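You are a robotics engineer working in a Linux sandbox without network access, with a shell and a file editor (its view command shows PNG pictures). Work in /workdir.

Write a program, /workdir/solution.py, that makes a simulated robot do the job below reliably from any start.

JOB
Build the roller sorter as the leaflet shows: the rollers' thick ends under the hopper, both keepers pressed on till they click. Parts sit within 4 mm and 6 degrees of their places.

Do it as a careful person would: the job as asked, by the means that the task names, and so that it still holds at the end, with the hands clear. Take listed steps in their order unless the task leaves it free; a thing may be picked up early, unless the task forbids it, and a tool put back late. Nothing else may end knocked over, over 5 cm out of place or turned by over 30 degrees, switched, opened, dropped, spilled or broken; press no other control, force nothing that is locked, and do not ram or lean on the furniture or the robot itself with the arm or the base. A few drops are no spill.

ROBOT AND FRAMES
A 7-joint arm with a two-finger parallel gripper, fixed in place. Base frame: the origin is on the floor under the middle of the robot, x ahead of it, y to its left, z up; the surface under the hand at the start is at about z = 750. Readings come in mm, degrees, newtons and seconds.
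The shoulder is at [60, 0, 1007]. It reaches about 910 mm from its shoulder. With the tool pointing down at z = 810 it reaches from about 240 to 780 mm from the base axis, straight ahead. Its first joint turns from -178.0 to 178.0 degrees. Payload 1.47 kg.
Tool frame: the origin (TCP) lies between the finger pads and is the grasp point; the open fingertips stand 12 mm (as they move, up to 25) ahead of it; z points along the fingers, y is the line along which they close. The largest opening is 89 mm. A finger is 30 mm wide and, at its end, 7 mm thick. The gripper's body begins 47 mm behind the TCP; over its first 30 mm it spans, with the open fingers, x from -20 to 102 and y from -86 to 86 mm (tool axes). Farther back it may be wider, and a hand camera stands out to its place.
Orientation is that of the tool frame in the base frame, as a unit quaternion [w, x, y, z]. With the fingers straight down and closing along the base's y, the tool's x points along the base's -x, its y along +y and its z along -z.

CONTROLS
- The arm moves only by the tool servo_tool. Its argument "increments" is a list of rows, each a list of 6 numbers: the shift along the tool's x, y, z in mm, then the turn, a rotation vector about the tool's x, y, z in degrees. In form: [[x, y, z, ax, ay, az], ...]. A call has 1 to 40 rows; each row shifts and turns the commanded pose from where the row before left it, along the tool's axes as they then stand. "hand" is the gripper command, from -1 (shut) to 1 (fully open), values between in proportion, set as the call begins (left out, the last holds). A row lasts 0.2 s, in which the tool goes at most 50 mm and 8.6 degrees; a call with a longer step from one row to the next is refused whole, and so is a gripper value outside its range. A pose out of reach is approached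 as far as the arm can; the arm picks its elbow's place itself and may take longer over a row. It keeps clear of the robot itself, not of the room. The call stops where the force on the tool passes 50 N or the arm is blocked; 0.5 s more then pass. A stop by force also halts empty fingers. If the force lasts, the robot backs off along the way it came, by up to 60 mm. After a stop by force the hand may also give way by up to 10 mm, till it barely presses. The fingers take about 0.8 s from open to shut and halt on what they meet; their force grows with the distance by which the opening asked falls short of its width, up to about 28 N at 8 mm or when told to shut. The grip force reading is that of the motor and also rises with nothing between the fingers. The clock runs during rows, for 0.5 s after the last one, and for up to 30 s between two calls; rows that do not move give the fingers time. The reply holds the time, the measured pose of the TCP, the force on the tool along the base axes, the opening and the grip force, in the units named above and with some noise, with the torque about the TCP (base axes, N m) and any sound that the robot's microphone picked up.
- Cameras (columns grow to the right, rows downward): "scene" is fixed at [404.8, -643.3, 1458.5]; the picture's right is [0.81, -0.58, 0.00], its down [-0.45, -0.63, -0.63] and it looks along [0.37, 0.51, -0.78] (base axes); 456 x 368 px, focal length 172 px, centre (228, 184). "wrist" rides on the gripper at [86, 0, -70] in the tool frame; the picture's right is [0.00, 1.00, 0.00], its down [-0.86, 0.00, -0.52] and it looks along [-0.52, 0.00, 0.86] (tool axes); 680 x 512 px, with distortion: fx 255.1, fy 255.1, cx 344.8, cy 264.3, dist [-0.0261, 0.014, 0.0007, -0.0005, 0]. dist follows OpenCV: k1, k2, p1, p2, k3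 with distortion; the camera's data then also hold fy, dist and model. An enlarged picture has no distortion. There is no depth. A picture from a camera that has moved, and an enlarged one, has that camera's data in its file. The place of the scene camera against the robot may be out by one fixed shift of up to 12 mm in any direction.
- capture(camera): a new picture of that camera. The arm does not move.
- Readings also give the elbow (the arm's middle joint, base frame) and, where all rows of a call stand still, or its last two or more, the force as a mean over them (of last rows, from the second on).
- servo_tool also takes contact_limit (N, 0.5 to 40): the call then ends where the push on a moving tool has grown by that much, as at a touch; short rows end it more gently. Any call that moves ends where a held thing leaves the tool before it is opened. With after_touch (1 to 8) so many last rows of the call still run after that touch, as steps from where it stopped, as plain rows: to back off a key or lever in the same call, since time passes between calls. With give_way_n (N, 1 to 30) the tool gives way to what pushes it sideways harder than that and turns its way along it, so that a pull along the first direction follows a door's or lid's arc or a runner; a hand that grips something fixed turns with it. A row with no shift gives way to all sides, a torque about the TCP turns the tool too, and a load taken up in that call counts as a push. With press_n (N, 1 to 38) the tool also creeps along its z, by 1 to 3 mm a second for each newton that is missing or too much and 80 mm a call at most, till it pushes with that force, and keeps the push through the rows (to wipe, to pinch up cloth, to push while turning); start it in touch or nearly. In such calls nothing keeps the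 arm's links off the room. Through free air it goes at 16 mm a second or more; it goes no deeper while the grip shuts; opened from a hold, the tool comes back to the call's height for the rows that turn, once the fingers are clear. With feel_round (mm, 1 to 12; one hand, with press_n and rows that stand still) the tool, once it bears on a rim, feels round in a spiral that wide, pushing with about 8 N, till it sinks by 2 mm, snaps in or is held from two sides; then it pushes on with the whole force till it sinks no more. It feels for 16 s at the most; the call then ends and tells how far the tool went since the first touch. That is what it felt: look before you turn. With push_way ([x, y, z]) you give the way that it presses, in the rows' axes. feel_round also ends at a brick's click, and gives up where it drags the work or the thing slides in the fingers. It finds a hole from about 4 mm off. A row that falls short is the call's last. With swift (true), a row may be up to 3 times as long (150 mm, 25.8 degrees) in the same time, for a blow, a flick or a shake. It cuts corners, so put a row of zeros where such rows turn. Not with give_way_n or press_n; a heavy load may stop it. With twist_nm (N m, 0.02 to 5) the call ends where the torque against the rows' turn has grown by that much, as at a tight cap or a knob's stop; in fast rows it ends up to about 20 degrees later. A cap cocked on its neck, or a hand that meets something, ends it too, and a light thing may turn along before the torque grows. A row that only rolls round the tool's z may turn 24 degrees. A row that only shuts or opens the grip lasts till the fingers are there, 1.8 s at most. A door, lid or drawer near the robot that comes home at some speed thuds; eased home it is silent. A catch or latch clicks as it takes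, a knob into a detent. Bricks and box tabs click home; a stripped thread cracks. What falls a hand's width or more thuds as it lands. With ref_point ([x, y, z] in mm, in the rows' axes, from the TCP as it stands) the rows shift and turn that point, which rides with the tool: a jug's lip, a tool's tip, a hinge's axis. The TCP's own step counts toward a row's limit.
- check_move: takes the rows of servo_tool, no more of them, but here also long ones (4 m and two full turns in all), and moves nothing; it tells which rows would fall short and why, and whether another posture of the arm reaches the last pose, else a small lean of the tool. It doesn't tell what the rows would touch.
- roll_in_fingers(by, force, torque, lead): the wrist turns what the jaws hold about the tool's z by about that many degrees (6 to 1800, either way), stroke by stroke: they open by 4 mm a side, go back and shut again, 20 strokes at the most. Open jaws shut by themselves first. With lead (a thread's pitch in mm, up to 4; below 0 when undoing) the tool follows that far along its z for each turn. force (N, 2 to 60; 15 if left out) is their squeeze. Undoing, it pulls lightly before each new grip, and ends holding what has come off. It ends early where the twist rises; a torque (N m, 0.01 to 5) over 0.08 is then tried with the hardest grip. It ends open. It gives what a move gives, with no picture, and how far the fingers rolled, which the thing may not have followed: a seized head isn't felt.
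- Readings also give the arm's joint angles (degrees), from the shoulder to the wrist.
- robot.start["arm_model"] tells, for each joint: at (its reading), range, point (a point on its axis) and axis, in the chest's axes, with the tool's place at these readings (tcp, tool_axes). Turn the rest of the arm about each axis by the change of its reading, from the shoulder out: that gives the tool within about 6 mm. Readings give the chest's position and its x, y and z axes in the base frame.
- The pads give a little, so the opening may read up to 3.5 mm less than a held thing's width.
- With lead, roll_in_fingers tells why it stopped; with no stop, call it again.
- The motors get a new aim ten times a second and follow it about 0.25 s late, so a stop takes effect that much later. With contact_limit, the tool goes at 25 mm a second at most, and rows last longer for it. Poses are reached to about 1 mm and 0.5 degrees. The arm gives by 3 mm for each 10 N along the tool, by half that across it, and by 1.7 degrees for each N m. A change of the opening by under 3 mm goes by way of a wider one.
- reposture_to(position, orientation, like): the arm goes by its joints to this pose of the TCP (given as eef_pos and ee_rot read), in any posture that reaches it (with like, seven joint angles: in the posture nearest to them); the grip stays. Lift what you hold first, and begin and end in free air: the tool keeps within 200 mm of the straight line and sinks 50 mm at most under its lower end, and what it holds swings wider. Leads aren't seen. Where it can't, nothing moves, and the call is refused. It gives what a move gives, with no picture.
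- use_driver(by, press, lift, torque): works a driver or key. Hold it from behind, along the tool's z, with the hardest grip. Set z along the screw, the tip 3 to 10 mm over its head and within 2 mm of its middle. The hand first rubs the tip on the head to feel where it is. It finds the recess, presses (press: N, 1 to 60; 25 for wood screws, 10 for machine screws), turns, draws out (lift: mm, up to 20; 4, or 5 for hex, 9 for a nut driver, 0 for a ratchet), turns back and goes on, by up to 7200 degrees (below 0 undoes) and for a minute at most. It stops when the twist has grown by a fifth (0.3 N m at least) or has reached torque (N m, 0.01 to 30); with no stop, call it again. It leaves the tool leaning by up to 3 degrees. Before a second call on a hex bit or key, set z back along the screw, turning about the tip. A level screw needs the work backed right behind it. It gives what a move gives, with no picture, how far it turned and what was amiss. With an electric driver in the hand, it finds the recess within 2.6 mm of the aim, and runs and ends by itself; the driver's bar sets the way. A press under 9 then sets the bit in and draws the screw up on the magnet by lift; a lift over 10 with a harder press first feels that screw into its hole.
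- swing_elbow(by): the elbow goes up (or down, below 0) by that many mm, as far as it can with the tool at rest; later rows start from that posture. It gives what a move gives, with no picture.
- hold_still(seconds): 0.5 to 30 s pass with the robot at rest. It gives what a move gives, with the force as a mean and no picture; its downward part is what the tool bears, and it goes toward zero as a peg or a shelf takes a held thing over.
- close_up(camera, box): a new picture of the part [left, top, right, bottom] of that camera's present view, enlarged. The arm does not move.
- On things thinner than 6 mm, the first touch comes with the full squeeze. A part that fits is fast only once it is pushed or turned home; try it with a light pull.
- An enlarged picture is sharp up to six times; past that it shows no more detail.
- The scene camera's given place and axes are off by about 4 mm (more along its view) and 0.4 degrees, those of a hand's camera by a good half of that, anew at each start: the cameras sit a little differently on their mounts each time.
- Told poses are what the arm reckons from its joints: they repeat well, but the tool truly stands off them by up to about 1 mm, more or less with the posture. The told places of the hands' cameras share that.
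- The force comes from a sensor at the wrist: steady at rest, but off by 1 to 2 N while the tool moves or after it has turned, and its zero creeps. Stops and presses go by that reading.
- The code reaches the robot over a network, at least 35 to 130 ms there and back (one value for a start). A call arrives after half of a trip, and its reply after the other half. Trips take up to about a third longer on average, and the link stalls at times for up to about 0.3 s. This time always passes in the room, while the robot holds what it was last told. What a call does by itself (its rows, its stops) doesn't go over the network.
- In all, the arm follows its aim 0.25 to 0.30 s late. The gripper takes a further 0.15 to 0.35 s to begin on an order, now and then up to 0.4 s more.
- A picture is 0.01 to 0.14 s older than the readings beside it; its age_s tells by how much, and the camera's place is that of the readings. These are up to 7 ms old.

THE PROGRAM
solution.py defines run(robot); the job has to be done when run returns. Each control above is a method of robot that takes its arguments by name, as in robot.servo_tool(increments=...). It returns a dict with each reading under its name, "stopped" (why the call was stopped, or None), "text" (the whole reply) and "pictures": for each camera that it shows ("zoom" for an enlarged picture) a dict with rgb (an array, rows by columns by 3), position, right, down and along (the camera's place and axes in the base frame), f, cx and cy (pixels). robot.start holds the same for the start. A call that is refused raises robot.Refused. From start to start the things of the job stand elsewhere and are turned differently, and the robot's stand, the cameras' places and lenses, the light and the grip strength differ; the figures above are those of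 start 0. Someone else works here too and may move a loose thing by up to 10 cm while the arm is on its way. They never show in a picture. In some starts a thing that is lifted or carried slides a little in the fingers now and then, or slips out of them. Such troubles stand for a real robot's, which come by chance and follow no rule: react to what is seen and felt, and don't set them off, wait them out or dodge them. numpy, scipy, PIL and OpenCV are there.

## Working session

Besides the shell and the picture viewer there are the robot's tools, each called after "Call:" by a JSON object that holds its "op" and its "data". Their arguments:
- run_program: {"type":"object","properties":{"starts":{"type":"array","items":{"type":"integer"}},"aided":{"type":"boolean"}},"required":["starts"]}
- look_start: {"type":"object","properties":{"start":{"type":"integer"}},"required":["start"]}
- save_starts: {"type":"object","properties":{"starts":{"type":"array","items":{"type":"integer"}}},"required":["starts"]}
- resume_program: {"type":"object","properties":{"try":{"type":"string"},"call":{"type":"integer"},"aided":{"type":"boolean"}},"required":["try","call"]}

Start 0 reads:
time: 0.0
eef_pos: [390.6, -29.8, 1097.5]
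ee_rot: [0.0, -0.001, 1.0, 0.0]
contact_force: [0.0, 0.0, 0.0]
torque: [0.0, 0.0, 0.0]
grip_width: 88.8
grasp_force: 0.0
joint angles: [68.7, -49.8, -44.4, 119.3, -32.7, 99.2, -149.5]
elbow: [22.0, -199.2, 1224.9]
chest position: [-0.0, 0.0, 1006.8]
chest axes: [[1.0, 0.0004, 0.0], [-0.0004, 1.0, 0.0], [0.0, 0.0, 1.0]]
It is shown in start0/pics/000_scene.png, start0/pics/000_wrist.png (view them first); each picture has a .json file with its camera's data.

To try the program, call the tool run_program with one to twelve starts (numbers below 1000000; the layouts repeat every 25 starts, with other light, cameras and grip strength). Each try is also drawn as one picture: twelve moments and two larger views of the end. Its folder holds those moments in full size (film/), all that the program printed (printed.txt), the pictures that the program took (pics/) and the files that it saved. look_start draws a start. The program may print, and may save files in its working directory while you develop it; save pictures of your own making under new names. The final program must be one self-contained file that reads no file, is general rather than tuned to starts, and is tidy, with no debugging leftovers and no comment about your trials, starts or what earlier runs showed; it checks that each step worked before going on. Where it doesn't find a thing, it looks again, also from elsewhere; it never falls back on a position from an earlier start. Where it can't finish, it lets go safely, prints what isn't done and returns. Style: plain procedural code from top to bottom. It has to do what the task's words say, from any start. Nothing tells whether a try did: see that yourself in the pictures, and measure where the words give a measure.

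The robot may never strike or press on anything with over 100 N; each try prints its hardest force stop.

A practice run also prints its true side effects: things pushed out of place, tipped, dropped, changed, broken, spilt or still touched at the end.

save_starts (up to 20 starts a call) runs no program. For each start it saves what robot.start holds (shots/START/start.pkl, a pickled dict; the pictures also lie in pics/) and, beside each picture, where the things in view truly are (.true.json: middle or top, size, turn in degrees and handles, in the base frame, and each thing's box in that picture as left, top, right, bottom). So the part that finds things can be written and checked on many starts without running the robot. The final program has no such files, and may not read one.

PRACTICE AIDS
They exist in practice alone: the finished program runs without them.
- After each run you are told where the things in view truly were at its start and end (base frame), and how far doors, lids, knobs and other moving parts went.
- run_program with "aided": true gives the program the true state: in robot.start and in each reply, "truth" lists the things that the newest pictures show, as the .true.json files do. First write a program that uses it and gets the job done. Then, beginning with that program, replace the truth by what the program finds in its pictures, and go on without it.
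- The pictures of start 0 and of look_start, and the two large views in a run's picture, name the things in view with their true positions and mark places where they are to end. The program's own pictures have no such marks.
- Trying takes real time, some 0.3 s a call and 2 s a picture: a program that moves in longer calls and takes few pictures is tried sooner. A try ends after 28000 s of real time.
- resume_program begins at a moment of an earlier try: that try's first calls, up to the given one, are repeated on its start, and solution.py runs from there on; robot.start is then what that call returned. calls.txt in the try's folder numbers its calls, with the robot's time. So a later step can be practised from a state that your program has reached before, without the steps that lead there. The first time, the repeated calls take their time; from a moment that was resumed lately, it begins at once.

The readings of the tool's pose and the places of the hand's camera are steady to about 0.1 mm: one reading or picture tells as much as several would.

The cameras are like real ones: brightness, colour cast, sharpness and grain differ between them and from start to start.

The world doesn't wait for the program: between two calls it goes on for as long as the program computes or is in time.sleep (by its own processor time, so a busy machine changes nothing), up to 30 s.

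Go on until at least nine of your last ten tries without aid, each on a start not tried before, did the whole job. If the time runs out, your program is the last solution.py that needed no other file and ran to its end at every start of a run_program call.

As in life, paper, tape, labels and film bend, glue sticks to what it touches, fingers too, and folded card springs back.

```bash
cd /workdir; ls -laR . | head -50; cat start0/pics/*.json; nproc; free -g; python3 -V
```

```text
.:
total 16
drwxr-xr-x  4 agent agent 4096 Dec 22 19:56 .
drwxr-xr-x 22 root  root  4096 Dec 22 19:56 ..
drwxr-xr-x  2 agent agent 4096 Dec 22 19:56 pics
drwxr-xr-x  3 agent agent 4096 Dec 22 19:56 start0

./pics:
total 8
drwxr-xr-x 2 agent agent 4096 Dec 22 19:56 .
drwxr-xr-x 4 agent agent 4096 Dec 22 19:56 ..

./start0:
total 12
drwxr-xr-x 3 agent agent 4096 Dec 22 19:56 .
drwxr-xr-x 4 agent agent 4096 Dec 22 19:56 ..
drwxr-xr-x 2 agent agent 4096 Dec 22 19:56 pics

./start0/pics:
total 816
drwxr-xr-x 2 agent agent   4096 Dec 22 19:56 .
drwxr-xr-x 3 agent agent   4096 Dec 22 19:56 ..
-rw-r--r-- 1 agent agent    195 Jan  1  1970 000_scene.json
-rw-r--r-- 1 agent agent 284718 Jan  1  1970 000_scene.png
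-rw-r--r-- 1 agent agent    273 Jan  1  1970 000_wrist.json
-rw-r--r-- 1 agent agent 532097 Jan  1  1970 000_wrist.png
{"position": [404.8, -643.3, 1458.5], "right": [0.8119, -0.5838, 0.0], "down": [-0.454, -0.6314, -0.6287], "along": [0.367, 0.5104, -0.7777], "f": 171.7, "cx": 228.0, "cy": 184.0, "age_s": 0.032}{"position": [305.0, -30.6, 1168.2], "right": [-0.0019, 1.0, -0.0017], "down": [0.8559, 0.0025, 0.5171], "along": [0.5171, -0.0004, -0.8559], "f": 255.1, "cx": 344.8, "cy": 264.3, "fy": 255.1, "dist": [-0.0261, 0.014, 0.0007, -0.0005, 0], "model": "radial", "age_s": 0.022}2
               total        used        free      shared  buff/cache   available
Mem:               3           0           3           0           0           3
Swap:              0           0           0
Python 3.13.15
```

View /workdir/start0/pics/000_scene.png

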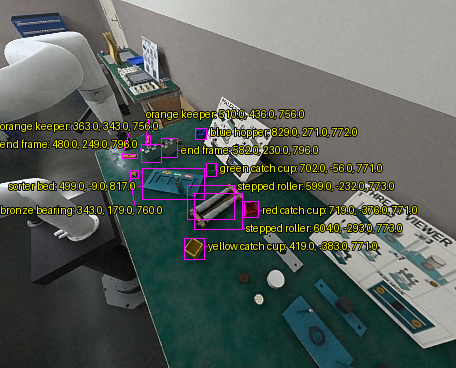

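View /workdir/start0/pics/000_wrist.png

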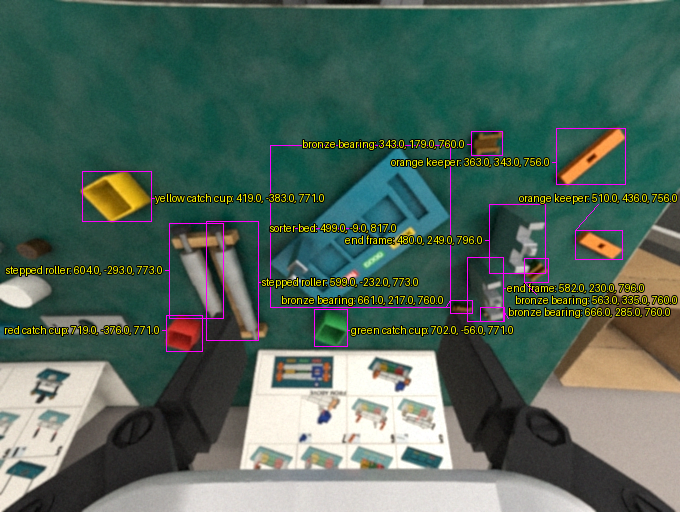

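Call:
{"op": "save_starts", "data": {"starts": [0,1,2,3,4,5,6,7,8,9,10,11,12]}}

```text
shots/0: start.pkl, pics/000_scene.true.json, pics/000_wrist.true.json
shots/1: start.pkl, pics/000_scene.true.json, pics/000_wrist.true.json
shots/2: start.pkl, pics/000_scene.true.json, pics/000_wrist.true.json
shots/3: start.pkl, pics/000_scene.true.json, pics/000_wrist.true.json
shots/4: start.pkl, pics/000_scene.true.json, pics/000_wrist.true.json
shots/5: start.pkl, pics/000_scene.true.json, pics/000_wrist.true.json
shots/6: start.pkl, pics/000_scene.true.json, pics/000_wrist.true.json
shots/7: start.pkl, pics/000_scene.true.json, pics/000_wrist.true.json
shots/8: start.pkl, pics/000_scene.true.json, pics/000_wrist.true.json
shots/9: start.pkl, pics/000_scene.true.json, pics/000_wrist.true.json
shots/10: start.pkl, pics/000_scene.true.json, pics/000_wrist.true.json
shots/11: start.pkl, pics/000_scene.true.json, pics/000_wrist.true.json
shots/12: start.pkl, pics/000_scene.true.json, pics/000_wrist.true.json
```

```bash
cd /workdir; ls -R shots | head -30; cat shots/0/pics/*wrist*.true.json; python3 -c "
import pickle
d=pickle.load(open('shots/0/start.pkl','rb'))
for k,v in d.items():
    if k!='pictures': print(k,v)
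    else:
        for c,p in v.items(): print(c,{a:(b if a!='rgb' else b.shape) for a,b in p.items()})
"; pip list 2>/dev/null
```

```text
shots:
0
1
10
11
12
2
3
4
5
6
7
8
9

shots/0:
pics
start.pkl

shots/0/pics:
000_scene.json
000_scene.png
000_scene.true.json
000_wrist.json
000_wrist.png
000_wrist.true.json

shots/1:
pics
start.pkl
{"time_s": 0.0, "things": [{"name": "sorter bed", "centre": [499.0, -9.0, 817.0], "size": [290.0, 144.0, 134.0], "yaw": 132.0, "tilt": 0, "foot_top_z": [750.0, 884.0], "box": [270, 145, 450, 307]}, {"name": "red catch cup", "centre": [719.0, -376.0, 771.0], "size": [54.0, 52.0, 42.0], "yaw": -24.0, "tilt": 0, "foot_top_z": [750.0, 792.0], "box": [166, 315, 202, 351]}, {"name": "green catch cup", "centre": [702.0, -56.0, 771.0], "size": [54.0, 52.0, 42.0], "yaw": 63.0, "tilt": 0, "foot_top_z": [750.0, 792.0], "box": [314, 309, 347, 346]}, {"name": "yellow catch cup", "centre": [419.0, -383.0, 771.0], "size": [54.0, 52.0, 42.0], "yaw": -156.0, "tilt": 0, "foot_top_z": [750.0, 792.0], "box": [82, 171, 151, 221]}, {"name": "end frame", "centre": [582.0, 230.0, 796.0], "size": [20.0, 84.0, 93.0], "yaw": -69.0, "tilt": 0, "foot_top_z": [750.0, 843.0], "box": [467, 257, 503, 321]}, {"name": "bronze bearing", "centre": [661.0, 217.0, 760.0], "size": [32.0, 28.0, 20.0], "yaw": -97.0, "tilt": 0, "foot_top_z": [750.0, 769.0], "box": [450, 300, 472, 313]}, {"name": "bronze bearing", "centre": [666.0, 285.0, 760.0], "size": [32.0, 28.0, 20.0], "yaw": -47.0, "tilt": 0, "foot_top_z": [750.0, 769.0], "box": [480, 307, 504, 321]}, {"name": "end frame", "centre": [480.0, 249.0, 796.0], "size": [20.0, 84.0, 93.0], "yaw": -86.0, "tilt": 0, "foot_top_z": [750.0, 843.0], "box": [489, 204, 545, 273]}, {"name": "bronze bearing", "centre": [343.0, 179.0, 760.0],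 "size": [32.0, 28.0, 20.0], "yaw": 96.0, "tilt": 0, "foot_top_z": [750.0, 769.0], "box": [471, 131, 502, 155]}, {"name": "bronze bearing", "centre": [563.0, 335.0, 760.0], "size": [32.0, 28.0, 20.0], "yaw": -38.0, "tilt": 0, "foot_top_z": [750.0, 769.0], "box": [524, 258, 548, 282]}, {"name": "stepped roller", "centre": [599.0, -232.0, 773.0], "size": [33.0, 33.0, 271.0], "yaw": 94.0, "tilt": 90, "foot_top_z": [754.0, 792.0], "box": [206, 221, 258, 340]}, {"name": "stepped roller", "centre": [604.0, -293.0, 773.0], "size": [33.0, 33.0, 271.0], "yaw": 94.0, "tilt": 90, "foot_top_z": [754.0, 792.0], "box": [169, 223, 223, 318]}, {"name": "blue hopper", "centre": [829.0, 271.0, 772.0], "size": [54.0, 96.0, 44.0], "yaw": -51.0, "tilt": 0, "foot_top_z": [750.0, 794.0]}, {"name": "orange keeper", "centre": [363.0, 343.0, 756.0], "size": [20.0, 84.0, 12.0], "yaw": -128.0, "tilt": 0, "foot_top_z": [750.0, 762.0], "box": [556, 128, 625, 184]}, {"name": "orange keeper", "centre": [510.0, 436.0, 756.0], "size": [20.0, 84.0, 12.0], "yaw": 156.0, "tilt": 0, "foot_top_z": [750.0, 762.0], "box": [575, 230, 622, 259]}]}stopped None
text time: 0.0
eef_pos: [390.6, -29.8, 1097.5]
ee_rot: [0.0, -0.001, 1.0, 0.0]
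contact_force: [0.0, 0.0, 0.0]
torque: [0.0, 0.0, 0.0]
grip_width: 88.8
grasp_force: 0.0
joint angles: [68.7, -49.8, -44.4, 119.3, -32.7, 99.2, -149.5]
elbow: [22.0, -199.2, 1224.9]
chest position: [-0.0, 0.0, 1006.8]
chest axes: [[1.0, 0.0004, 0.0], [-0.0004, 1.0, 0.0], [0.0, 0.0, 1.0]]
time 0.0
eef_pos [390.6, -29.8, 1097.5]
ee_rot [0.0, -0.001, 1.0, 0.0]
contact_force [0.0, 0.0, 0.0]
torque [0.0, 0.0, 0.0]
grip_width 88.8
grasp_force 0.0
joint angles [68.7, -49.8, -44.4, 119.3, -32.7, 99.2, -149.5]
elbow [22.0, -199.2, 1224.9]
chest position [-0.0, 0.0, 1006.8]
chest axes [[1.0, 0.0004, 0.0], [-0.0004, 1.0, 0.0], [0.0, 0.0, 1.0]]
scene {'position': array([ 404.8, -643.3, 1458.5]), 'right': array([ 0.8119, -0.5838,  0.    ]), 'down': array([-0.454 , -0.6314, -0.6287]), 'along': array([ 0.367 ,  0.5104, -0.7777]), 'f': 171.7, 'cx': 228.0, 'cy': 184.0, 'age_s': 0.032, 'rgb': (368, 456, 3)}
wrist {'position': array([ 305. ,  -30.6, 1168.2]), 'right': array([-0.0019,  1.    , -0.0017]), 'down': array([0.8559, 0.0025, 0.5171]), 'along': array([ 5.171e-01, -4.000e-04, -8.559e-01]), 'f': 255.1, 'cx': 344.8, 'cy': 264.3, 'fy': 255.1, 'dist': array([-0.0261,  0.014 ,  0.0007, -0.0005,  0.    ]), 'model': 'radial', 'age_s': 0.022, 'rgb': (512, 680, 3)}
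arm_model {'at': [68.74, -49.75, -44.37, 119.25, -32.73, 99.23, -149.48], 'range': [[-175.0, 175.0], [-116.0, 118.0], [-175.0, 175.0], [-3.0, 181.0], [-175.0, 175.0], [-95.0, 178.0], [-175.0, 175.0]], 'point': [[60.0, 0.0, 0.0], [60.0, 0.0, 0.0], [-21.1, -208.4, 189.3], [21.9, -199.1, 218.0], [325.3, -68.6, 337.2], [325.3, -68.6, 337.2], [390.8, -30.0, 240.2]], 'axis': [[0.0, 0.0, 1.0], [-0.9319, 0.3626, 0.0], [-0.2768, -0.7113, 0.6461], [-0.5023, 0.6803, 0.5338], [0.85, 0.5019, 0.1602], [-0.5085, 0.8611, 0.0], [-0.0002, -0.0001, -1.0]], 'slides': [False, False, False, False, False, False, False], 'tcp': [390.7, -30.0, 90.4], 'tool_axes': [[-1.0, -0.0008, 0.0002], [-0.0008, 1.0, -0.0001], [-0.0002, -0.0001, -1.0]]}
```

```bash
cd /workdir; python3 -c "
import json
for s in range(13):
    T={}
    print('---',s)
    for c in ['scene','wrist']:
        for t in json.load(open(f'shots/{s}/pics/000_{c}.true.json'))['things']:
            T[(t['name'],tuple(t['centre']))]=t
    for k,t in sorted(T.items()): print(t['name'],t['centre'],t['size'],t['yaw'],t['tilt'],t['foot_top_z'], [x for x in t if x not in ('name','centre','size','yaw','tilt','foot_top_z','box')] or '')
" | head -120; python3 -c "
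from PIL import Image
W=Image.new('RGB',(680*3,512*2))
for i in range(6):
    W.paste(Image.open(f'/workdir/shots/{i+1}/pics/000_wrist.png').resize((680,512)),((i%3)*680,(i//3)*512))
W.save('/tmp/m.png')
for i in range(13): print(Image.open(f'/workdir/shots/{i}/pics/000_wrist.png').size, open(f'/workdir/shots/{i}/pics/000_wrist.json').read())
"; python3 -c "import cv2,scipy,numpy;print(cv2.__version__,scipy.__version__,numpy.__version__)"; which gcc g++
```

```text
--- 0
blue hopper [829.0, 271.0, 772.0] [54.0, 96.0, 44.0] -51.0 0 [750.0, 794.0] 
bronze bearing [343.0, 179.0, 760.0] [32.0, 28.0, 20.0] 96.0 0 [750.0, 769.0] 
bronze bearing [563.0, 335.0, 760.0] [32.0, 28.0, 20.0] -38.0 0 [750.0, 769.0] 
bronze bearing [661.0, 217.0, 760.0] [32.0, 28.0, 20.0] -97.0 0 [750.0, 769.0] 
bronze bearing [666.0, 285.0, 760.0] [32.0, 28.0, 20.0] -47.0 0 [750.0, 769.0] 
end frame [480.0, 249.0, 796.0] [20.0, 84.0, 93.0] -86.0 0 [750.0, 843.0] 
end frame [582.0, 230.0, 796.0] [20.0, 84.0, 93.0] -69.0 0 [750.0, 843.0] 
green catch cup [702.0, -56.0, 771.0] [54.0, 52.0, 42.0] 63.0 0 [750.0, 792.0] 
orange keeper [363.0, 343.0, 756.0] [20.0, 84.0, 12.0] -128.0 0 [750.0, 762.0] 
orange keeper [510.0, 436.0, 756.0] [20.0, 84.0, 12.0] 156.0 0 [750.0, 762.0] 
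red catch cup [719.0, -376.0, 771.0] [54.0, 52.0, 42.0] -24.0 0 [750.0, 792.0] 
sorter bed [499.0, -9.0, 817.0] [290.0, 144.0, 134.0] 132.0 0 [750.0, 884.0] 
stepped roller [599.0, -232.0, 773.0] [33.0, 33.0, 271.0] 94.0 90 [754.0, 792.0] 
stepped roller [604.0, -293.0, 773.0] [33.0, 33.0, 271.0] 94.0 90 [754.0, 792.0] 
yellow catch cup [419.0, -383.0, 771.0] [54.0, 52.0, 42.0] -156.0 0 [750.0, 792.0] 
--- 1
blue hopper [786.0, 98.0, 772.0] [54.0, 96.0, 44.0] -15.0 0 [750.0, 794.0] 
bronze bearing [556.0, 382.0, 760.0] [32.0, 28.0, 20.0] 171.0 0 [750.0, 769.0] 
bronze bearing [592.0, 319.0, 760.0] [32.0, 28.0, 20.0] -49.0 0 [750.0, 769.0] 
bronze bearing [705.0, 110.0, 760.0] [32.0, 28.0, 20.0] 160.0 0 [750.0, 769.0] 
bronze bearing [765.0, 327.0, 760.0] [32.0, 28.0, 20.0] 150.0 0 [750.0, 769.0] 
end frame [612.0, 241.0, 796.0] [20.0, 84.0, 93.0] -63.0 0 [750.0, 843.0] 
end frame [647.0, 172.0, 796.0] [20.0, 84.0, 93.0] -86.0 0 [750.0, 843.0] 
green catch cup [441.0, -340.0, 771.0] [54.0, 52.0, 42.0] -54.0 0 [750.0, 792.0] 
orange keeper [588.0, 94.0, 756.0] [20.0, 84.0, 12.0] 159.0 0 [750.0, 762.0] 
orange keeper [768.0, -15.0, 756.0] [20.0, 84.0, 12.0] 155.0 0 [750.0, 762.0] 
red catch cup [643.0, -502.0, 771.0] [54.0, 52.0, 42.0] -14.0 0 [750.0, 792.0] 
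roller rest [721.0, -275.0, 763.0] [240.0, 104.0, 26.0] -16.0 0 [750.0, 776.0] 
sorter bed [553.0, -79.0, 817.0] [290.0, 144.0, 134.0] 180.0 0 [750.0, 884.0] 
stepped roller [707.0, -304.0, 773.0] [33.0, 33.0, 271.0] 74.0 90 [754.0, 792.0] 
stepped roller [723.0, -244.0, 773.0] [33.0, 33.0, 271.0] 74.0 90 [754.0, 792.0] 
yellow catch cup [744.0, -137.0, 771.0] [54.0, 52.0, 42.0] 97.0 0 [750.0, 792.0] 
--- 2
blue hopper [738.0, 148.0, 772.0] [54.0, 96.0, 44.0] -39.0 0 [750.0, 794.0] 
bronze bearing [427.0, 355.0, 760.0] [32.0, 28.0, 20.0] 112.0 0 [750.0, 769.0] 
bronze bearing [560.0, 321.0, 760.0] [32.0, 28.0, 20.0] -38.0 0 [750.0, 769.0] 
bronze bearing [706.0, 294.0, 760.0] [32.0, 28.0, 20.0] 138.0 0 [750.0, 769.0] 
bronze bearing [851.0, 308.0, 760.0] [32.0, 28.0, 20.0] 162.0 0 [750.0, 769.0] 
end frame [507.0, 217.0, 796.0] [20.0, 84.0, 93.0] -112.0 0 [750.0, 843.0] 
end frame [593.0, 128.0, 796.0] [20.0, 84.0, 93.0] -69.0 0 [750.0, 843.0] 
green catch cup [478.0, -429.0, 771.0] [54.0, 52.0, 42.0] -80.0 0 [750.0, 792.0] 
orange keeper [423.0, 93.0, 756.0] [20.0, 84.0, 12.0] -134.0 0 [750.0, 762.0] 
orange keeper [744.0, -79.0, 756.0] [20.0, 84.0, 12.0] 137.0 0 [750.0, 762.0] 
red catch cup [732.0, -448.0, 771.0] [54.0, 52.0, 42.0] 153.0 0 [750.0, 792.0] 
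roller rest [560.0, -307.0, 763.0] [240.0, 104.0, 26.0] -11.0 0 [750.0, 776.0] 
sorter bed [506.0, -90.0, 817.0] [290.0, 144.0, 134.0] 23.0 0 [750.0, 884.0] 
stepped roller [548.0, -337.0, 773.0] [33.0, 33.0, 271.0] 79.0 90 [754.0, 792.0] 
stepped roller [560.0, -276.0, 773.0] [33.0, 33.0, 271.0] 79.0 90 [754.0, 792.0] 
yellow catch cup [627.0, -469.0, 771.0] [54.0, 52.0, 42.0] 35.0 0 [750.0, 792.0] 
--- 3
blue hopper [741.0, 148.0, 772.0] [54.0, 96.0, 44.0] -69.0 0 [750.0, 794.0] 
bronze bearing [385.0, 261.0, 760.0] [32.0, 28.0, 20.0] 54.0 0 [750.0, 769.0] 
bronze bearing [463.0, 418.0, 760.0] [32.0, 28.0, 20.0] -163.0 0 [750.0, 769.0] 
bronze bearing [678.0, 256.0, 760.0] [32.0, 28.0, 20.0] -111.0 0 [750.0, 769.0] 
bronze bearing [777.0, 387.0, 760.0] [32.0, 28.0, 20.0] 178.0 0 [750.0, 769.0] 
end frame [402.0, 152.0, 796.0] [20.0, 84.0, 93.0] -70.0 0 [750.0, 843.0] 
end frame [534.0, 232.0, 796.0] [20.0, 84.0, 93.0] -88.0 0 [750.0, 843.0] 
green catch cup [378.0, -388.0, 771.0] [54.0, 52.0, 42.0] 8.0 0 [750.0, 792.0] 
orange keeper [422.0, 338.0, 756.0] [20.0, 84.0, 12.0] -112.0 0 [750.0, 762.0] 
orange keeper [755.0, 273.0, 756.0] [20.0, 84.0, 12.0] 121.0 0 [750.0, 762.0] 
red catch cup [726.0, -421.0, 771.0] [54.0, 52.0, 42.0] -115.0 0 [750.0, 792.0] 
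sorter bed [563.0, 2.0, 817.0] [290.0, 144.0, 134.0] -86.0 0 [750.0, 884.0] 
stepped roller [591.0, -210.0, 773.0] [33.0, 33.0, 271.0] 100.0 90 [754.0, 792.0] 
stepped roller [601.0, -271.0, 773.0] [33.0, 33.0, 271.0] 100.0 90 [754.0, 792.0] 
yellow catch cup [620.0, -368.0, 771.0] [54.0, 52.0, 42.0] 108.0 0 [750.0, 792.0] 
--- 4
blue hopper [705.0, 332.0, 772.0] [54.0, 96.0, 44.0] -161.0 0 [750.0, 794.0] 
bronze bearing [438.0, 200.0, 760.0] [32.0, 28.0, 20.0] 29.0 0 [750.0, 769.0] 
bronze bearing [514.0, 362.0, 760.0] [32.0, 28.0, 20.0] -83.0 0 [750.0, 769.0] 
bronze bearing [542.0, 71.0, 760.0] [32.0, 28.0, 20.0] -171.0 0 [750.0, 769.0] 
bronze bearing [748.0, 179.0, 760.0] [32.0, 28.0, 20.0] -118.0 0 [750.0, 769.0] 
end frame [576.0, 148.0, 796.0] [20.0, 84.0, 93.0] -99.0 0 [750.0, 843.0] 
end frame [607.0, 227.0, 796.0] [20.0, 84.0, 93.0] -109.0 0 [750.0, 843.0] 
green catch cup [446.0, -295.0, 771.0] [54.0, 52.0, 42.0] 166.0 0 [750.0, 792.0] 
orange keeper [363.0, 259.0, 756.0] [20.0, 84.0, 12.0] 151.0 0 [750.0, 762.0] 
orange keeper [397.0, 56.0, 756.0] [20.0, 84.0, 12.0] 130.0 0 [750.0, 762.0] 
red catch cup [719.0, -389.0, 771.0] [54.0, 52.0, 42.0] -128.0 0 [750.0, 792.0] 
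sorter bed [608.0, -54.0, 817.0] [290.0, 144.0, 134.0] -2.0 0 [750.0, 884.0] 
stepped roller [680.0, -201.0, 773.0] [33.0, 33.0, 271.0] 92.0 90 [754.0, 792.0] 
stepped roller [683.0, -263.0, 773.0] [33.0, 33.0, 271.0] 92.0 90 [754.0, 792.0] 
yellow catch cup [453.0, -474.0, 771.0] [54.0, 52.0, 42.0] 5.0 0 [750.0, 792.0] 
--- 5
blue hopper [637.0, 381.0, 772.0] [54.0, 96.0, 44.0] 132.0 0 [750.0, 794.0] 
bronze bearing [403.0, 350.0, 760.0] [32.0, 28.0, 20.0] 33.0 0 [750.0, 769.0] 
bronze bearing [422.0, 257.0, 760.0] [32.0, 28.0, 20.0] 60.0 0 [750.0, 769.0] 
bronze bearing [707.0, 80.0, 760.0] [32.0, 28.0, 20.0] -70.0 0 [750.0, 769.0] 
bronze bearing [795.0, 351.0, 760.0] [32.0, 28.0, 20.0] -16.0 0 [750.0, 769.0] 
end frame [550.0, 240.0, 796.0] [20.0, 84.0, 93.0] -107.0 0 [750.0, 843.0] 
end frame [657.0, 268.0, 796.0] [20.0, 84.0, 93.0] -63.0 0 [750.0, 843.0] 
green catch cup [664.0, -397.0, 771.0] [54.0, 52.0, 42.0] 14.0 0 [750.0, 792.0] 
orange keeper [694.0, -78.0, 756.0] [20.0, 84.0, 12.0] 29.0 0 [750.0, 762.0] 
orange keeper [739.0, 193.0, 756.0] [20.0, 84.0, 12.0] 169.0 0 [750.0, 762.0] 
red catch cup [783.0, -305.0, 771.0] [54.0, 52.0, 42.0] 78.0 0 [750.0, 792.0] 
sorter bed [463.0, 25.0, 817.0] [290.0, 144.0, 134.0] 66.0 0 [750.0, 884.0] 
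stepped roller [533.0, -206.0, 773.0] [33.0, 33.0, 271.0] 99.0 90 [754.0, 792.0] 
stepped roller [543.0, -267.0, 773.0] [33.0, 33.0, 271.0] 99.0 90 [754.0, 792.0] 
yellow catch cup [488.0, -370.0, 771.0] [54.0, 52.0, 42.0] -11.0 0 [750.0, 792.0] 
--- 6
blue hopper [681.0, 302.0, 772.0] [54.0, 96.0, 44.0] -42.0 0 [750.0, 794.0] 
bronze bearing [352.0, 240.0, 760.0] [32.0, 28.0, 20.0] -5.0 0 [750.0, 769.0] 
bronze bearing [459.0, 424.0, 760.0] [32.0, 28.0, 20.0] -32.0 0 [750.0, 769.0] 
bronze bearing [667.0, 457.0, 760.0] [32.0, 28.0, 20.0] -180.0 0 [750.0, 769.0] 
bronze bearing [787.0, 142.0, 760.0] [32.0, 28.0, 20.0] -174.0 0 [750.0, 769.0] 
end frame [499.0, 237.0, 796.0] [20.0, 84.0, 93.0] -84.0 0 [750.0, 843.0] 
end frame [511.0, 318.0, 796.0] [20.0, 84.0, 93.0] -100.0 0 [750.0, 843.0] 
green catch cup [386.0, -402.0, 771.0] [54.0, 52.0, 42.0] 156.0 0 [750.0, 792.0] 
orange keeper [400.0, 223.0, 756.0] [20.0, 84.0, 12.0] 1.0 0 [750.0, 762.0] 
orange keeper [786.0, 434.0, 756.0] [20.0, 84.0, 12.0] -176.0 0 [750.0, 762.0] 
red catch cup [585.0, -436.0, 771.0] [54.0, 52.0, 42.0] 160.0 0 [750.0, 792.0] 
sorter bed [611.0, 29.0, 817.0] [290.0, 144.0, 134.0] 83.0 0 [750.0, 884.0] 
stepped roller [657.0, -248.0, 773.0] [33.0, 33.0, 271.0] 120.0 90 [754.0, 792.0] 
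stepped roller [688.0, -301.0, 773.0] [33.0, 33.0, 271.0] 120.0 90 [754.0, 792.0] 
yellow catch cup [456.0, -145.0, 771.0] [54.0, 52.0, 42.0] -161.0 0 [750.0, 792.0] 
--- 7
blue hopper [379.0, 369.0, 772.0] [54.0, 96.0, 44.0] 118.0 0 [750.0, 794.0] 
bronze bearing [453.0, 257.0, 760.0] [32.0, 28.0, 20.0] 179.0 0 [750.0, 769.0] 
bronze bearing [567.0, 411.0, 760.0] [32.0, 28.0, 20.0] 73.0 0 [750.0, 769.0] 
bronze bearing [664.0, 487.0, 760.0] [32.0, 28.0, 20.0] 126.0 0 [750.0, 769.0] 
bronze bearing [690.0, 175.0, 760.0] [32.0, 28.0, 20.0] 170.0 0 [750.0, 769.0] 
(680, 512) {"position": [305.0, -30.6, 1168.2], "right": [-0.0019, 1.0, -0.0017], "down": [0.8559, 0.0025, 0.5171], "along": [0.5171, -0.0004, -0.8559], "f": 255.1, "cx": 344.8, "cy": 264.3, "fy": 255.1, "dist": [-0.0261, 0.014, 0.0007, -0.0005, 0], "model": "radial", "age_s": 0.022}
(680, 512) {"position": [403.0, -186.0, 1167.0], "right": [-0.0026, 1.0, 0.0003], "down": [0.8552, 0.0021, 0.5184], "along": [0.5184, 0.0016, -0.8552], "f": 255.1, "cx": 344.8, "cy": 264.3, "fy": 255.1, "dist": [-0.0261, 0.014, 0.0007, -0.0005, 0], "model": "radial", "age_s": 0.02}
(680, 512) {"position": [269.9, -221.0, 1161.8], "right": [0.0006, 1.0, -0.0029], "down": [0.8552, 0.001, 0.5184], "along": [0.5184, -0.0028, -0.8552], "f": 255.1, "cx": 344.8, "cy": 264.3, "fy": 255.1, "dist": [-0.0261, 0.014, 0.0007, -0.0005, 0], "model": "radial", "age_s": 0.117}
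(680, 512) {"position": [267.3, 164.2, 1122.8], "right": [-0.0022, 1.0, -0.0032], "down": [0.8571, 0.0036, 0.5152], "along": [0.5152, -0.0016, -0.8571], "f": 255.1, "cx": 344.8, "cy": 264.3, "fy": 255.1, "dist": [-0.0261, 0.014, 0.0007, -0.0005, 0], "model": "radial", "age_s": 0.025}
(680, 512) {"position": [277.7, -286.8, 1169.7], "right": [0.0009, 1.0, 0.0005], "down": [0.856, -0.001, 0.517], "along": [0.517, -0.0, -0.856], "f": 255.1, "cx": 344.8, "cy": 264.3, "fy": 255.1, "dist": [-0.0261, 0.014, 0.0007, -0.0005, 0], "model": "radial", "age_s": 0.093}
(680, 512) {"position": [305.8, 116.0, 1132.9], "right": [-0.0008, 1.0, 0.0005], "down": [0.8559, 0.0004, 0.5172], "along": [0.5172, 0.0008, -0.8559], "f": 255.1, "cx": 344.8, "cy": 264.3, "fy": 255.1, "dist": [-0.0261, 0.014, 0.0007, -0.0005, 0], "model": "radial", "age_s": 0.084}
(680, 512) {"position": [297.9, -68.7, 1133.0], "right": [-0.0018, 1.0, -0.0032], "down": [0.8541, 0.0032, 0.5201], "along": [0.5201, -0.0018, -0.8541], "f": 255.1, "cx": 344.8, "cy": 264.3, "fy": 255.1, "dist": [-0.0261, 0.014, 0.0007, -0.0005, 0], "model": "radial", "age_s": 0.03}
(680, 512) {"position": [344.9, 215.7, 1163.6], "right": [-0.0019, 1.0, 0.0021], "down": [0.8558, 0.0005, 0.5173], "along": [0.5173, 0.0028, -0.8558], "f": 255.1, "cx": 344.8, "cy": 264.3, "fy": 255.1, "dist": [-0.0261, 0.014, 0.0007, -0.0005, 0], "model": "radial", "age_s": 0.039}
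(680, 512) {"position": [292.5, 103.9, 1151.6], "right": [-0.0015, 1.0, 0.0014], "down": [0.8562, 0.0006, 0.5167], "along": [0.5167, 0.0021, -0.8562], "f": 255.1, "cx": 344.8, "cy": 264.3, "fy": 255.1, "dist": [-0.0261, 0.014, 0.0007, -0.0005, 0], "model": "radial", "age_s": 0.026}
(680, 512) {"position": [296.2, 86.5, 1144.8], "right": [0.0016, 1.0, 0.0027], "down": [0.8551, -0.0028, 0.5186], "along": [0.5186, 0.0015, -0.8551], "f": 255.1, "cx": 344.8, "cy": 264.3, "fy": 255.1, "dist": [-0.0261, 0.014, 0.0007, -0.0005, 0], "model": "radial", "age_s": 0.096}
(680, 512) {"position": [334.9, 40.7, 1145.0], "right": [-0.001, 1.0, -0.0023], "down": [0.855, 0.0021, 0.5185], "along": [0.5185, -0.0014, -0.855], "f": 255.1, "cx": 344.8, "cy": 264.3, "fy": 255.1, "dist": [-0.0261, 0.014, 0.0007, -0.0005, 0], "model": "radial", "age_s": 0.027}
(680, 512) {"position": [352.8, -4.4, 1158.1], "right": [-0.0015, 1.0, 0.0016], "down": [0.8558, 0.0005, 0.5173], "along": [0.5173, 0.0021, -0.8558], "f": 255.1, "cx": 344.8, "cy": 264.3, "fy": 255.1, "dist": [-0.0261, 0.014, 0.0007, -0.0005, 0], "model": "radial", "age_s": 0.034}
(680, 512) {"position": [292.4, 100.8, 1146.1], "right": [-0.0015, 1.0, -0.0015], "down": [0.8565, 0.002, 0.5161], "along": [0.5161, -0.0005, -0.8565], "f": 255.1, "cx": 344.8, "cy": 264.3, "fy": 255.1, "dist": [-0.0261, 0.014, 0.0007, -0.0005, 0], "model": "radial", "age_s": 0.07}
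4.12.0 1.16.1 2.3.5which: no gcc in (/usr/local/sbin:/usr/local/bin:/usr/sbin:/usr/bin:/sbin:/bin)
which: no g++ in (/usr/local/sbin:/usr/local/bin:/usr/sbin:/usr/bin:/sbin:/bin)
```

View /tmp/m.png

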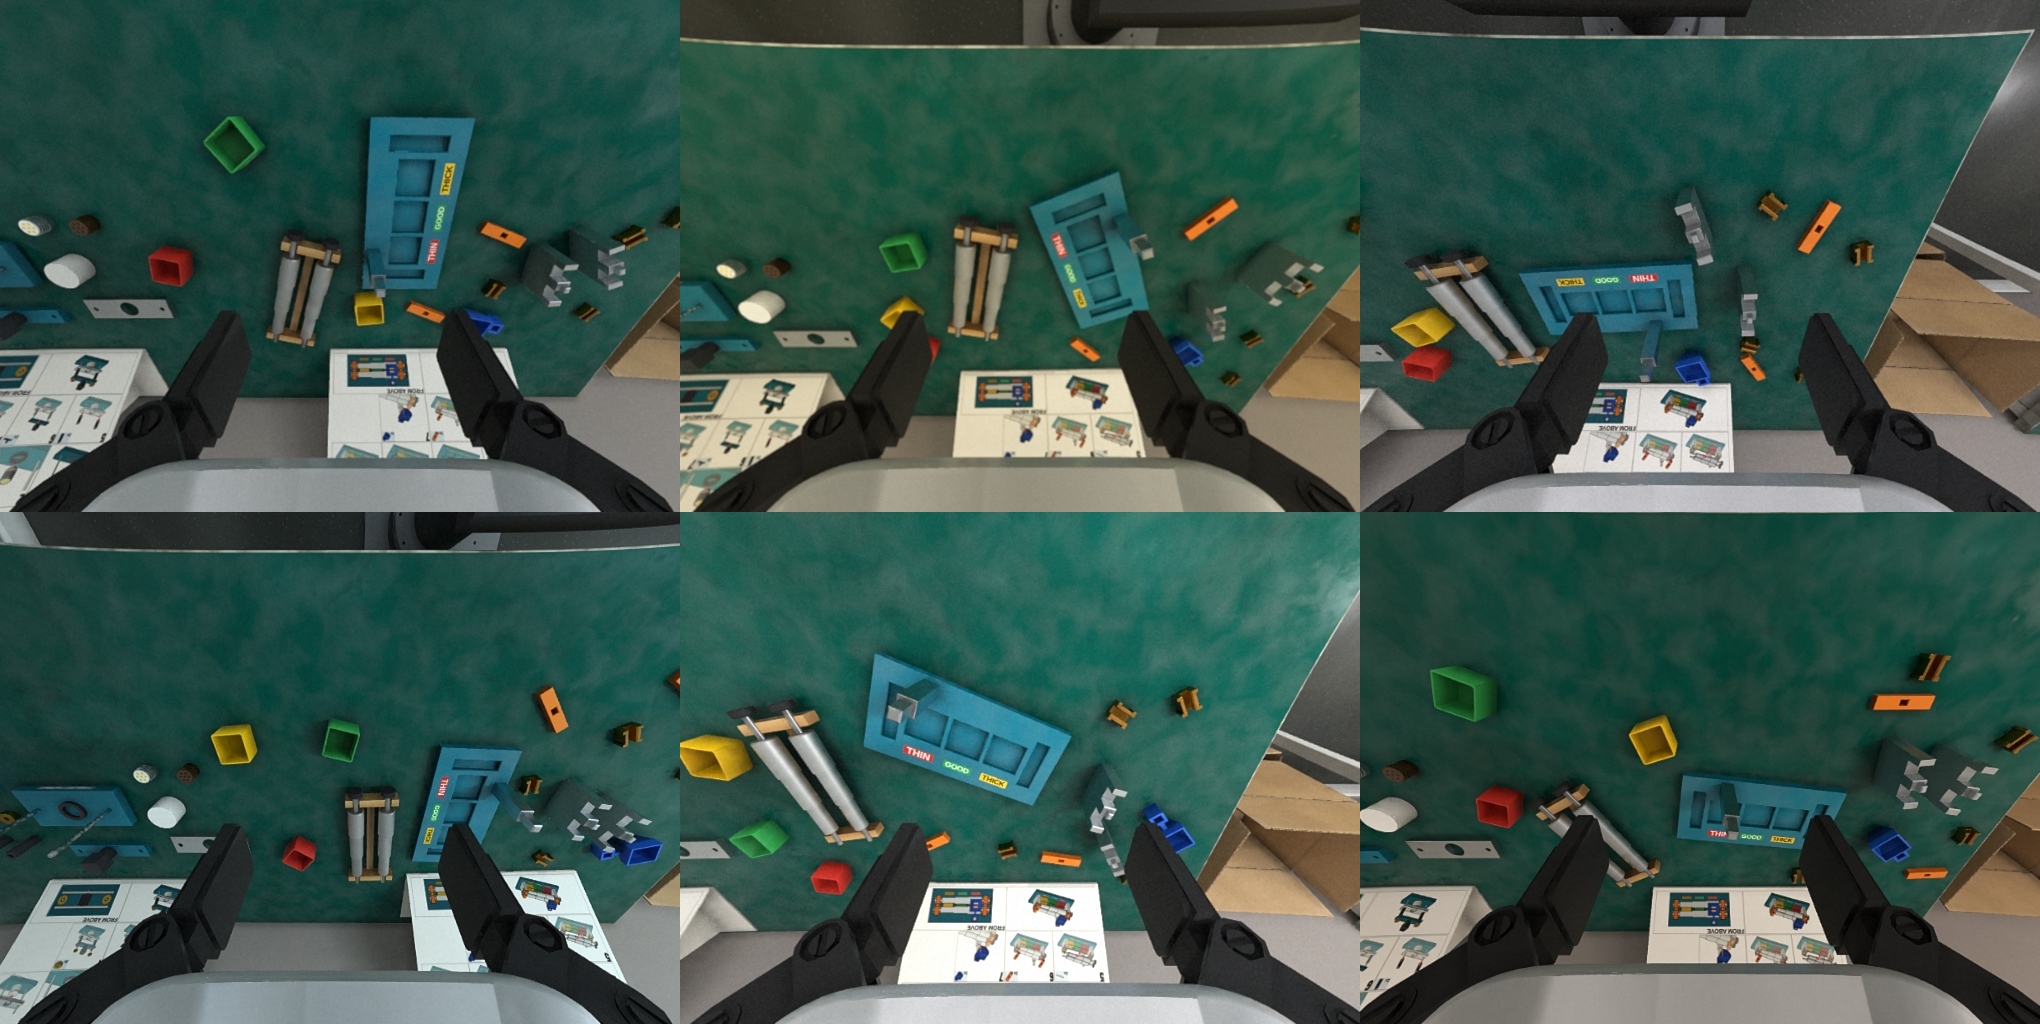

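```bash
mkdir -p /workdir/dev; cd /workdir; cat > dev/base.py <<'EOF'
import numpy as np, cv2, pickle
from scipy.spatial.transform import Rotation as Rot
S={}
def quat_R(q): return Rot.from_quat([q[1],q[2],q[3],q[0]]).as_matrix()
def note(r):
    if 'eef_pos' in r:
        S['p']=np.array(r['eef_pos'],float); S['R']=quat_R(r['ee_rot']); S['r']=r
    return r
def down(yaw,pitch=0):
    return Rot.from_euler('z',yaw,degrees=True).as_matrix()@Rot.from_euler('y',-pitch,degrees=True).as_matrix()@np.diag([-1.,1,-1])
def rows_to(p0,R0,p1,R1,step=45,turn=8):
    rv=Rot.from_matrix(R0.T@R1).as_rotvec()
    n=int(max(1,np.ceil(np.linalg.norm(p1-p0)/step),np.ceil(np.degrees(np.linalg.norm(rv))/turn)))
    rows=[];R=R0
    for i in range(n):
        rows.append([float(v) for v in np.r_[R.T@(p1-p0)/n,np.degrees(rv)/n]])
        R=R@Rot.from_rotvec(rv/n).as_matrix()
    return rows
def go(robot,p,R=None,step=45,**k):
    R=S['R'] if R is None else R
    rows=rows_to(S['p'],S['R'],np.array(p,float),R,step)
    for i in range(0,len(rows),40):
        r=note(robot.servo_tool(increments=rows[i:i+40],**k))
    print('go',np.round(p,1),'->',r['eef_pos'],r['stopped'],r['contact_force'],r['grip_width'],r['joint angles'],list(r['pictures']))
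    return r
CAM=np.array([86,0,-70.]);AL=np.array([-0.517,0,0.856])
def look_at(robot,t,R,d):
    return go(robot,np.array(t,float)-R@(CAM+AL*d),R)
def truth(robot):
    return robot.start.get('truth')
EOF
cat dev/base.py > solution.py; cat >> solution.py <<'EOF'
def run(robot):
    note(robot.start)
    print(robot.start.get('truth'))
    r=go(robot,[640,0,1020],down(0,25))
    print(r['text'])
    r=robot.capture(camera='wrist'); print(r['text'], r.keys())
    r=go(robot,[720,-20,980],down(0,35))
    robot.capture(camera='wrist')
    for b in [[170,60,510,316],[170,200,510,456],[170,0,510,256]]:
        r=robot.close_up(camera='wrist',box=b); print(r['text'],{k:(v if k!='rgb' else v.shape) for k,v in r['pictures']['zoom'].items()})
    r=robot.close_up(camera='scene',box=[205,90,285,190]); print(r['text'])
EOF
```

```text
(no output)
```

Call:
{"op": "run_program", "data": {"starts": [0], "aided": true}}

```text
start 0: the program ran to its end; ended at 3 s after 8 calls; force stops 0; side effects: none; picture: runs/002_start0/film.png
truly, at the start (base frame, mm): sorter bed middle [499.0, -9.0, 817.0], turned 132.0 degrees; red catch cup middle [719.0, -376.0, 771.0], turned -24.0 degrees; green catch cup middle [702.0, -56.0, 771.0], turned 63.0 degrees; yellow catch cup middle [419.0, -383.0, 771.0], turned -156.0 degrees; end frame middle [582.0, 230.0, 796.0], turned -69.0 degrees; bronze bearing middle [661.0, 217.0, 760.0], turned -97.0 degrees; bronze bearing middle [666.0, 285.0, 760.0], turned -47.0 degrees; end frame middle [480.0, 249.0, 796.0], turned -86.0 degrees; bronze bearing middle [343.0, 179.0, 760.0], turned 96.0 degrees; bronze bearing middle [563.0, 335.0, 760.0], turned -38.0 degrees; stepped roller middle [599.0, -232.0, 773.0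], turned 94.0 degrees; stepped roller middle [604.0, -293.0, 773.0], turned 94.0 degrees; blue hopper middle [829.0, 271.0, 772.0], turned -51.0 degrees; orange keeper middle [363.0, 343.0, 756.0], turned -128.0 degrees; orange keeper middle [510.0, 436.0, 756.0], turned 156.0 degrees
truly, at the end (base frame, mm): sorter bed middle [499.0, -9.0, 817.0], turned 132.0 degrees; red catch cup middle [719.0, -376.0, 771.0], turned -24.0 degrees; green catch cup middle [702.0, -56.0, 771.0], turned 63.0 degrees; yellow catch cup middle [419.0, -383.0, 771.0], turned -156.0 degrees; end frame middle [582.0, 230.0, 796.0], turned -69.0 degrees; bronze bearing middle [661.0, 217.0, 760.0], turned -97.0 degrees; end frame middle [480.0, 249.0, 796.0], turned -86.0 degrees; bronze bearing middle [343.0, 179.0, 760.0], turned 96.0 degrees; stepped roller middle [599.0, -232.0, 773.0], turned 94.0 degrees; stepped roller middle [604.0, -293.0, 773.0], turned 94.0 degrees; blue hopper middle [829.0, 271.0, 772.0], turned -51.0 degrees; orange keeper middle [363.0, 343.0, 756.0], turned -128.0 degrees; orange keeper middle [510.0, 436.0, 756.0], turned 156.0 degrees; leaflet middle [893.0, -23.0, 883.0], turned -91.0 degrees; roller rest middle [608.0, -261.0, 763.0], turned 4.0 degrees
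2.0, 28.0, 20.0], 'yaw': -38.0, 'tilt': 0, 'foot_top_z': [750.0, 769.0]}, {'name': 'stepped roller', 'centre': [599.0, -232.0, 773.0], 'size': [33.0, 33.0, 271.0], 'yaw': 94.0, 'tilt': 90, 'foot_top_z': [754.0, 792.0]}, {'name': 'stepped roller', 'centre': [604.0, -293.0, 773.0], 'size': [33.0, 33.0, 271.0], 'yaw': 94.0, 'tilt': 90, 'foot_top_z': [754.0, 792.0]}, {'name': 'blue hopper', 'centre': [829.0, 271.0, 772.0], 'size': [54.0, 96.0, 44.0], 'yaw': -51.0, 'tilt': 0, 'foot_top_z': [750.0, 794.0]}, {'name': 'orange keeper', 'centre': [363.0, 343.0, 756.0], 'size': [20.0, 84.0, 12.0], 'yaw': -128.0, 'tilt': 0, 'foot_top_z': [750.0, 762.0]}, {'name': 'orange keeper', 'centre': [510.0, 436.0, 756.0], 'size': [20.0, 84.0, 12.0], 'yaw': 156.0, 'tilt': 0, 'foot_top_z': [750.0, 762.0]}]
go [ 640    0 1020] -> [640.2, -0.6, 1020.4] None [0.2, -0.2, -0.9] 88.8 [102.6, -36.3, -87.4, 110.0, -50.9, 54.1, -147.4] []
time: 1.8
eef_pos: [640.2, -0.6, 1020.4]
ee_rot: [0.212, 0.0, 0.977, 0.0]
contact_force: [0.2, -0.2, -0.9]
torque: [0.01, -0.06, 0.03]
grip_width: 88.8
grasp_force: 0.1
joint angles: [102.6, -36.3, -87.4, 110.0, -50.9, 54.1, -147.4]
elbow: [148.9, -156.0, 1245.0]
joints allow a turn about the tool's z of: [350.0, -30.0]
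chest position: [0.1, 0.0, 1006.8]
chest axes: [[1.0, 0.0, -0.0001], [0.0, 1.0, 0.0], [0.0001, 0.0, 1.0]]
taken dict_keys(['stopped', 'text', 'taken', 'truth', 'pictures'])
go [720 -20 980] -> [720.3, -19.8, 979.7] None [-0.4, -0.2, 0.0] 88.8 [116.8, -41.8, -105.7, 104.1, -66.4, 38.5, -141.2] []
1.97 times; it has an f, cx and cy of its own {'position': array([609.8, -20.6, 987.8]), 'right': array([-0.0025,  1.    , -0.0044]), 'down': array([0.3959, 0.005 , 0.9183]), 'along': array([ 9.183e-01,  5.000e-04, -3.959e-01]), 'f': 503.7, 'cx': 348.9, 'cy': 409.7, 'age_s': 0.034, 'rgb': (513, 680, 3)}
1.98 times; it has an f, cx and cy of its own {'position': array([609.8, -20.6, 987.8]), 'right': array([-0.0023,  1.    , -0.0044]), 'down': array([0.3958, 0.0049, 0.9184]), 'along': array([ 9.184e-01,  3.000e-04, -3.958e-01]), 'f': 504.7, 'cx': 348.9, 'cy': 129.2, 'age_s': 0.017, 'rgb': (513, 680, 3)}
1.98 times; it has an f, cx and cy of its own {'position': array([609.8, -20.7, 987.8]), 'right': array([-0.0022,  1.    , -0.0043]), 'down': array([0.3956, 0.0049, 0.9184]), 'along': array([ 9.184e-01,  3.000e-04, -3.956e-01]), 'f': 503.9, 'cx': 349.0, 'cy': 529.4, 'age_s': 0.044, 'rgb': (513, 680, 3)}
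3.68 times; it has an f, cx and cy of its own
```

```bash
cd /workdir/runs/002_start0; ls -R . | head -60; cat calls.txt; python3 -c "
from PIL import Image
import glob
fs=sorted(glob.glob('pics/*.png')); print(fs)
W=Image.new('RGB',(680*3,512*2))
for i,f in enumerate(fs[-6:]):
    W.paste(Image.open(f).rotate(180 if i<5 else 0),((i%3)*680,(i//3)*512))
W.save('/tmp/m.png')"
```

```text
.:
calls.txt
film
film.png
pics
printed.txt
solution.py

./film:
00_0s.png
01_0s.png
02_0s.png
03_0s.png
04_0s.png
05_0s.png
06_3s.png
07_3s.png
08_3s.png
09_3s.png
10_3s.png
11_3s.png

./pics:
000_scene.json
000_scene.png
000_wrist.json
000_wrist.png
002_wrist.json
002_wrist.png
004_wrist.json
004_wrist.png
005_zoom.json
005_zoom.png
006_zoom.json
006_zoom.png
007_zoom.json
007_zoom.png
008_zoom.json
008_zoom.png
1 1.8 s servo_tool
2 1.8 s capture
3 3.1 s servo_tool
4 3.2 s capture
5 3.2 s close_up
6 3.3 s close_up
7 3.4 s close_up
8 3.4 s close_up
['pics/000_scene.png', 'pics/000_wrist.png', 'pics/002_wrist.png', 'pics/004_wrist.png', 'pics/005_zoom.png', 'pics/006_zoom.png', 'pics/007_zoom.png', 'pics/008_zoom.png']
```

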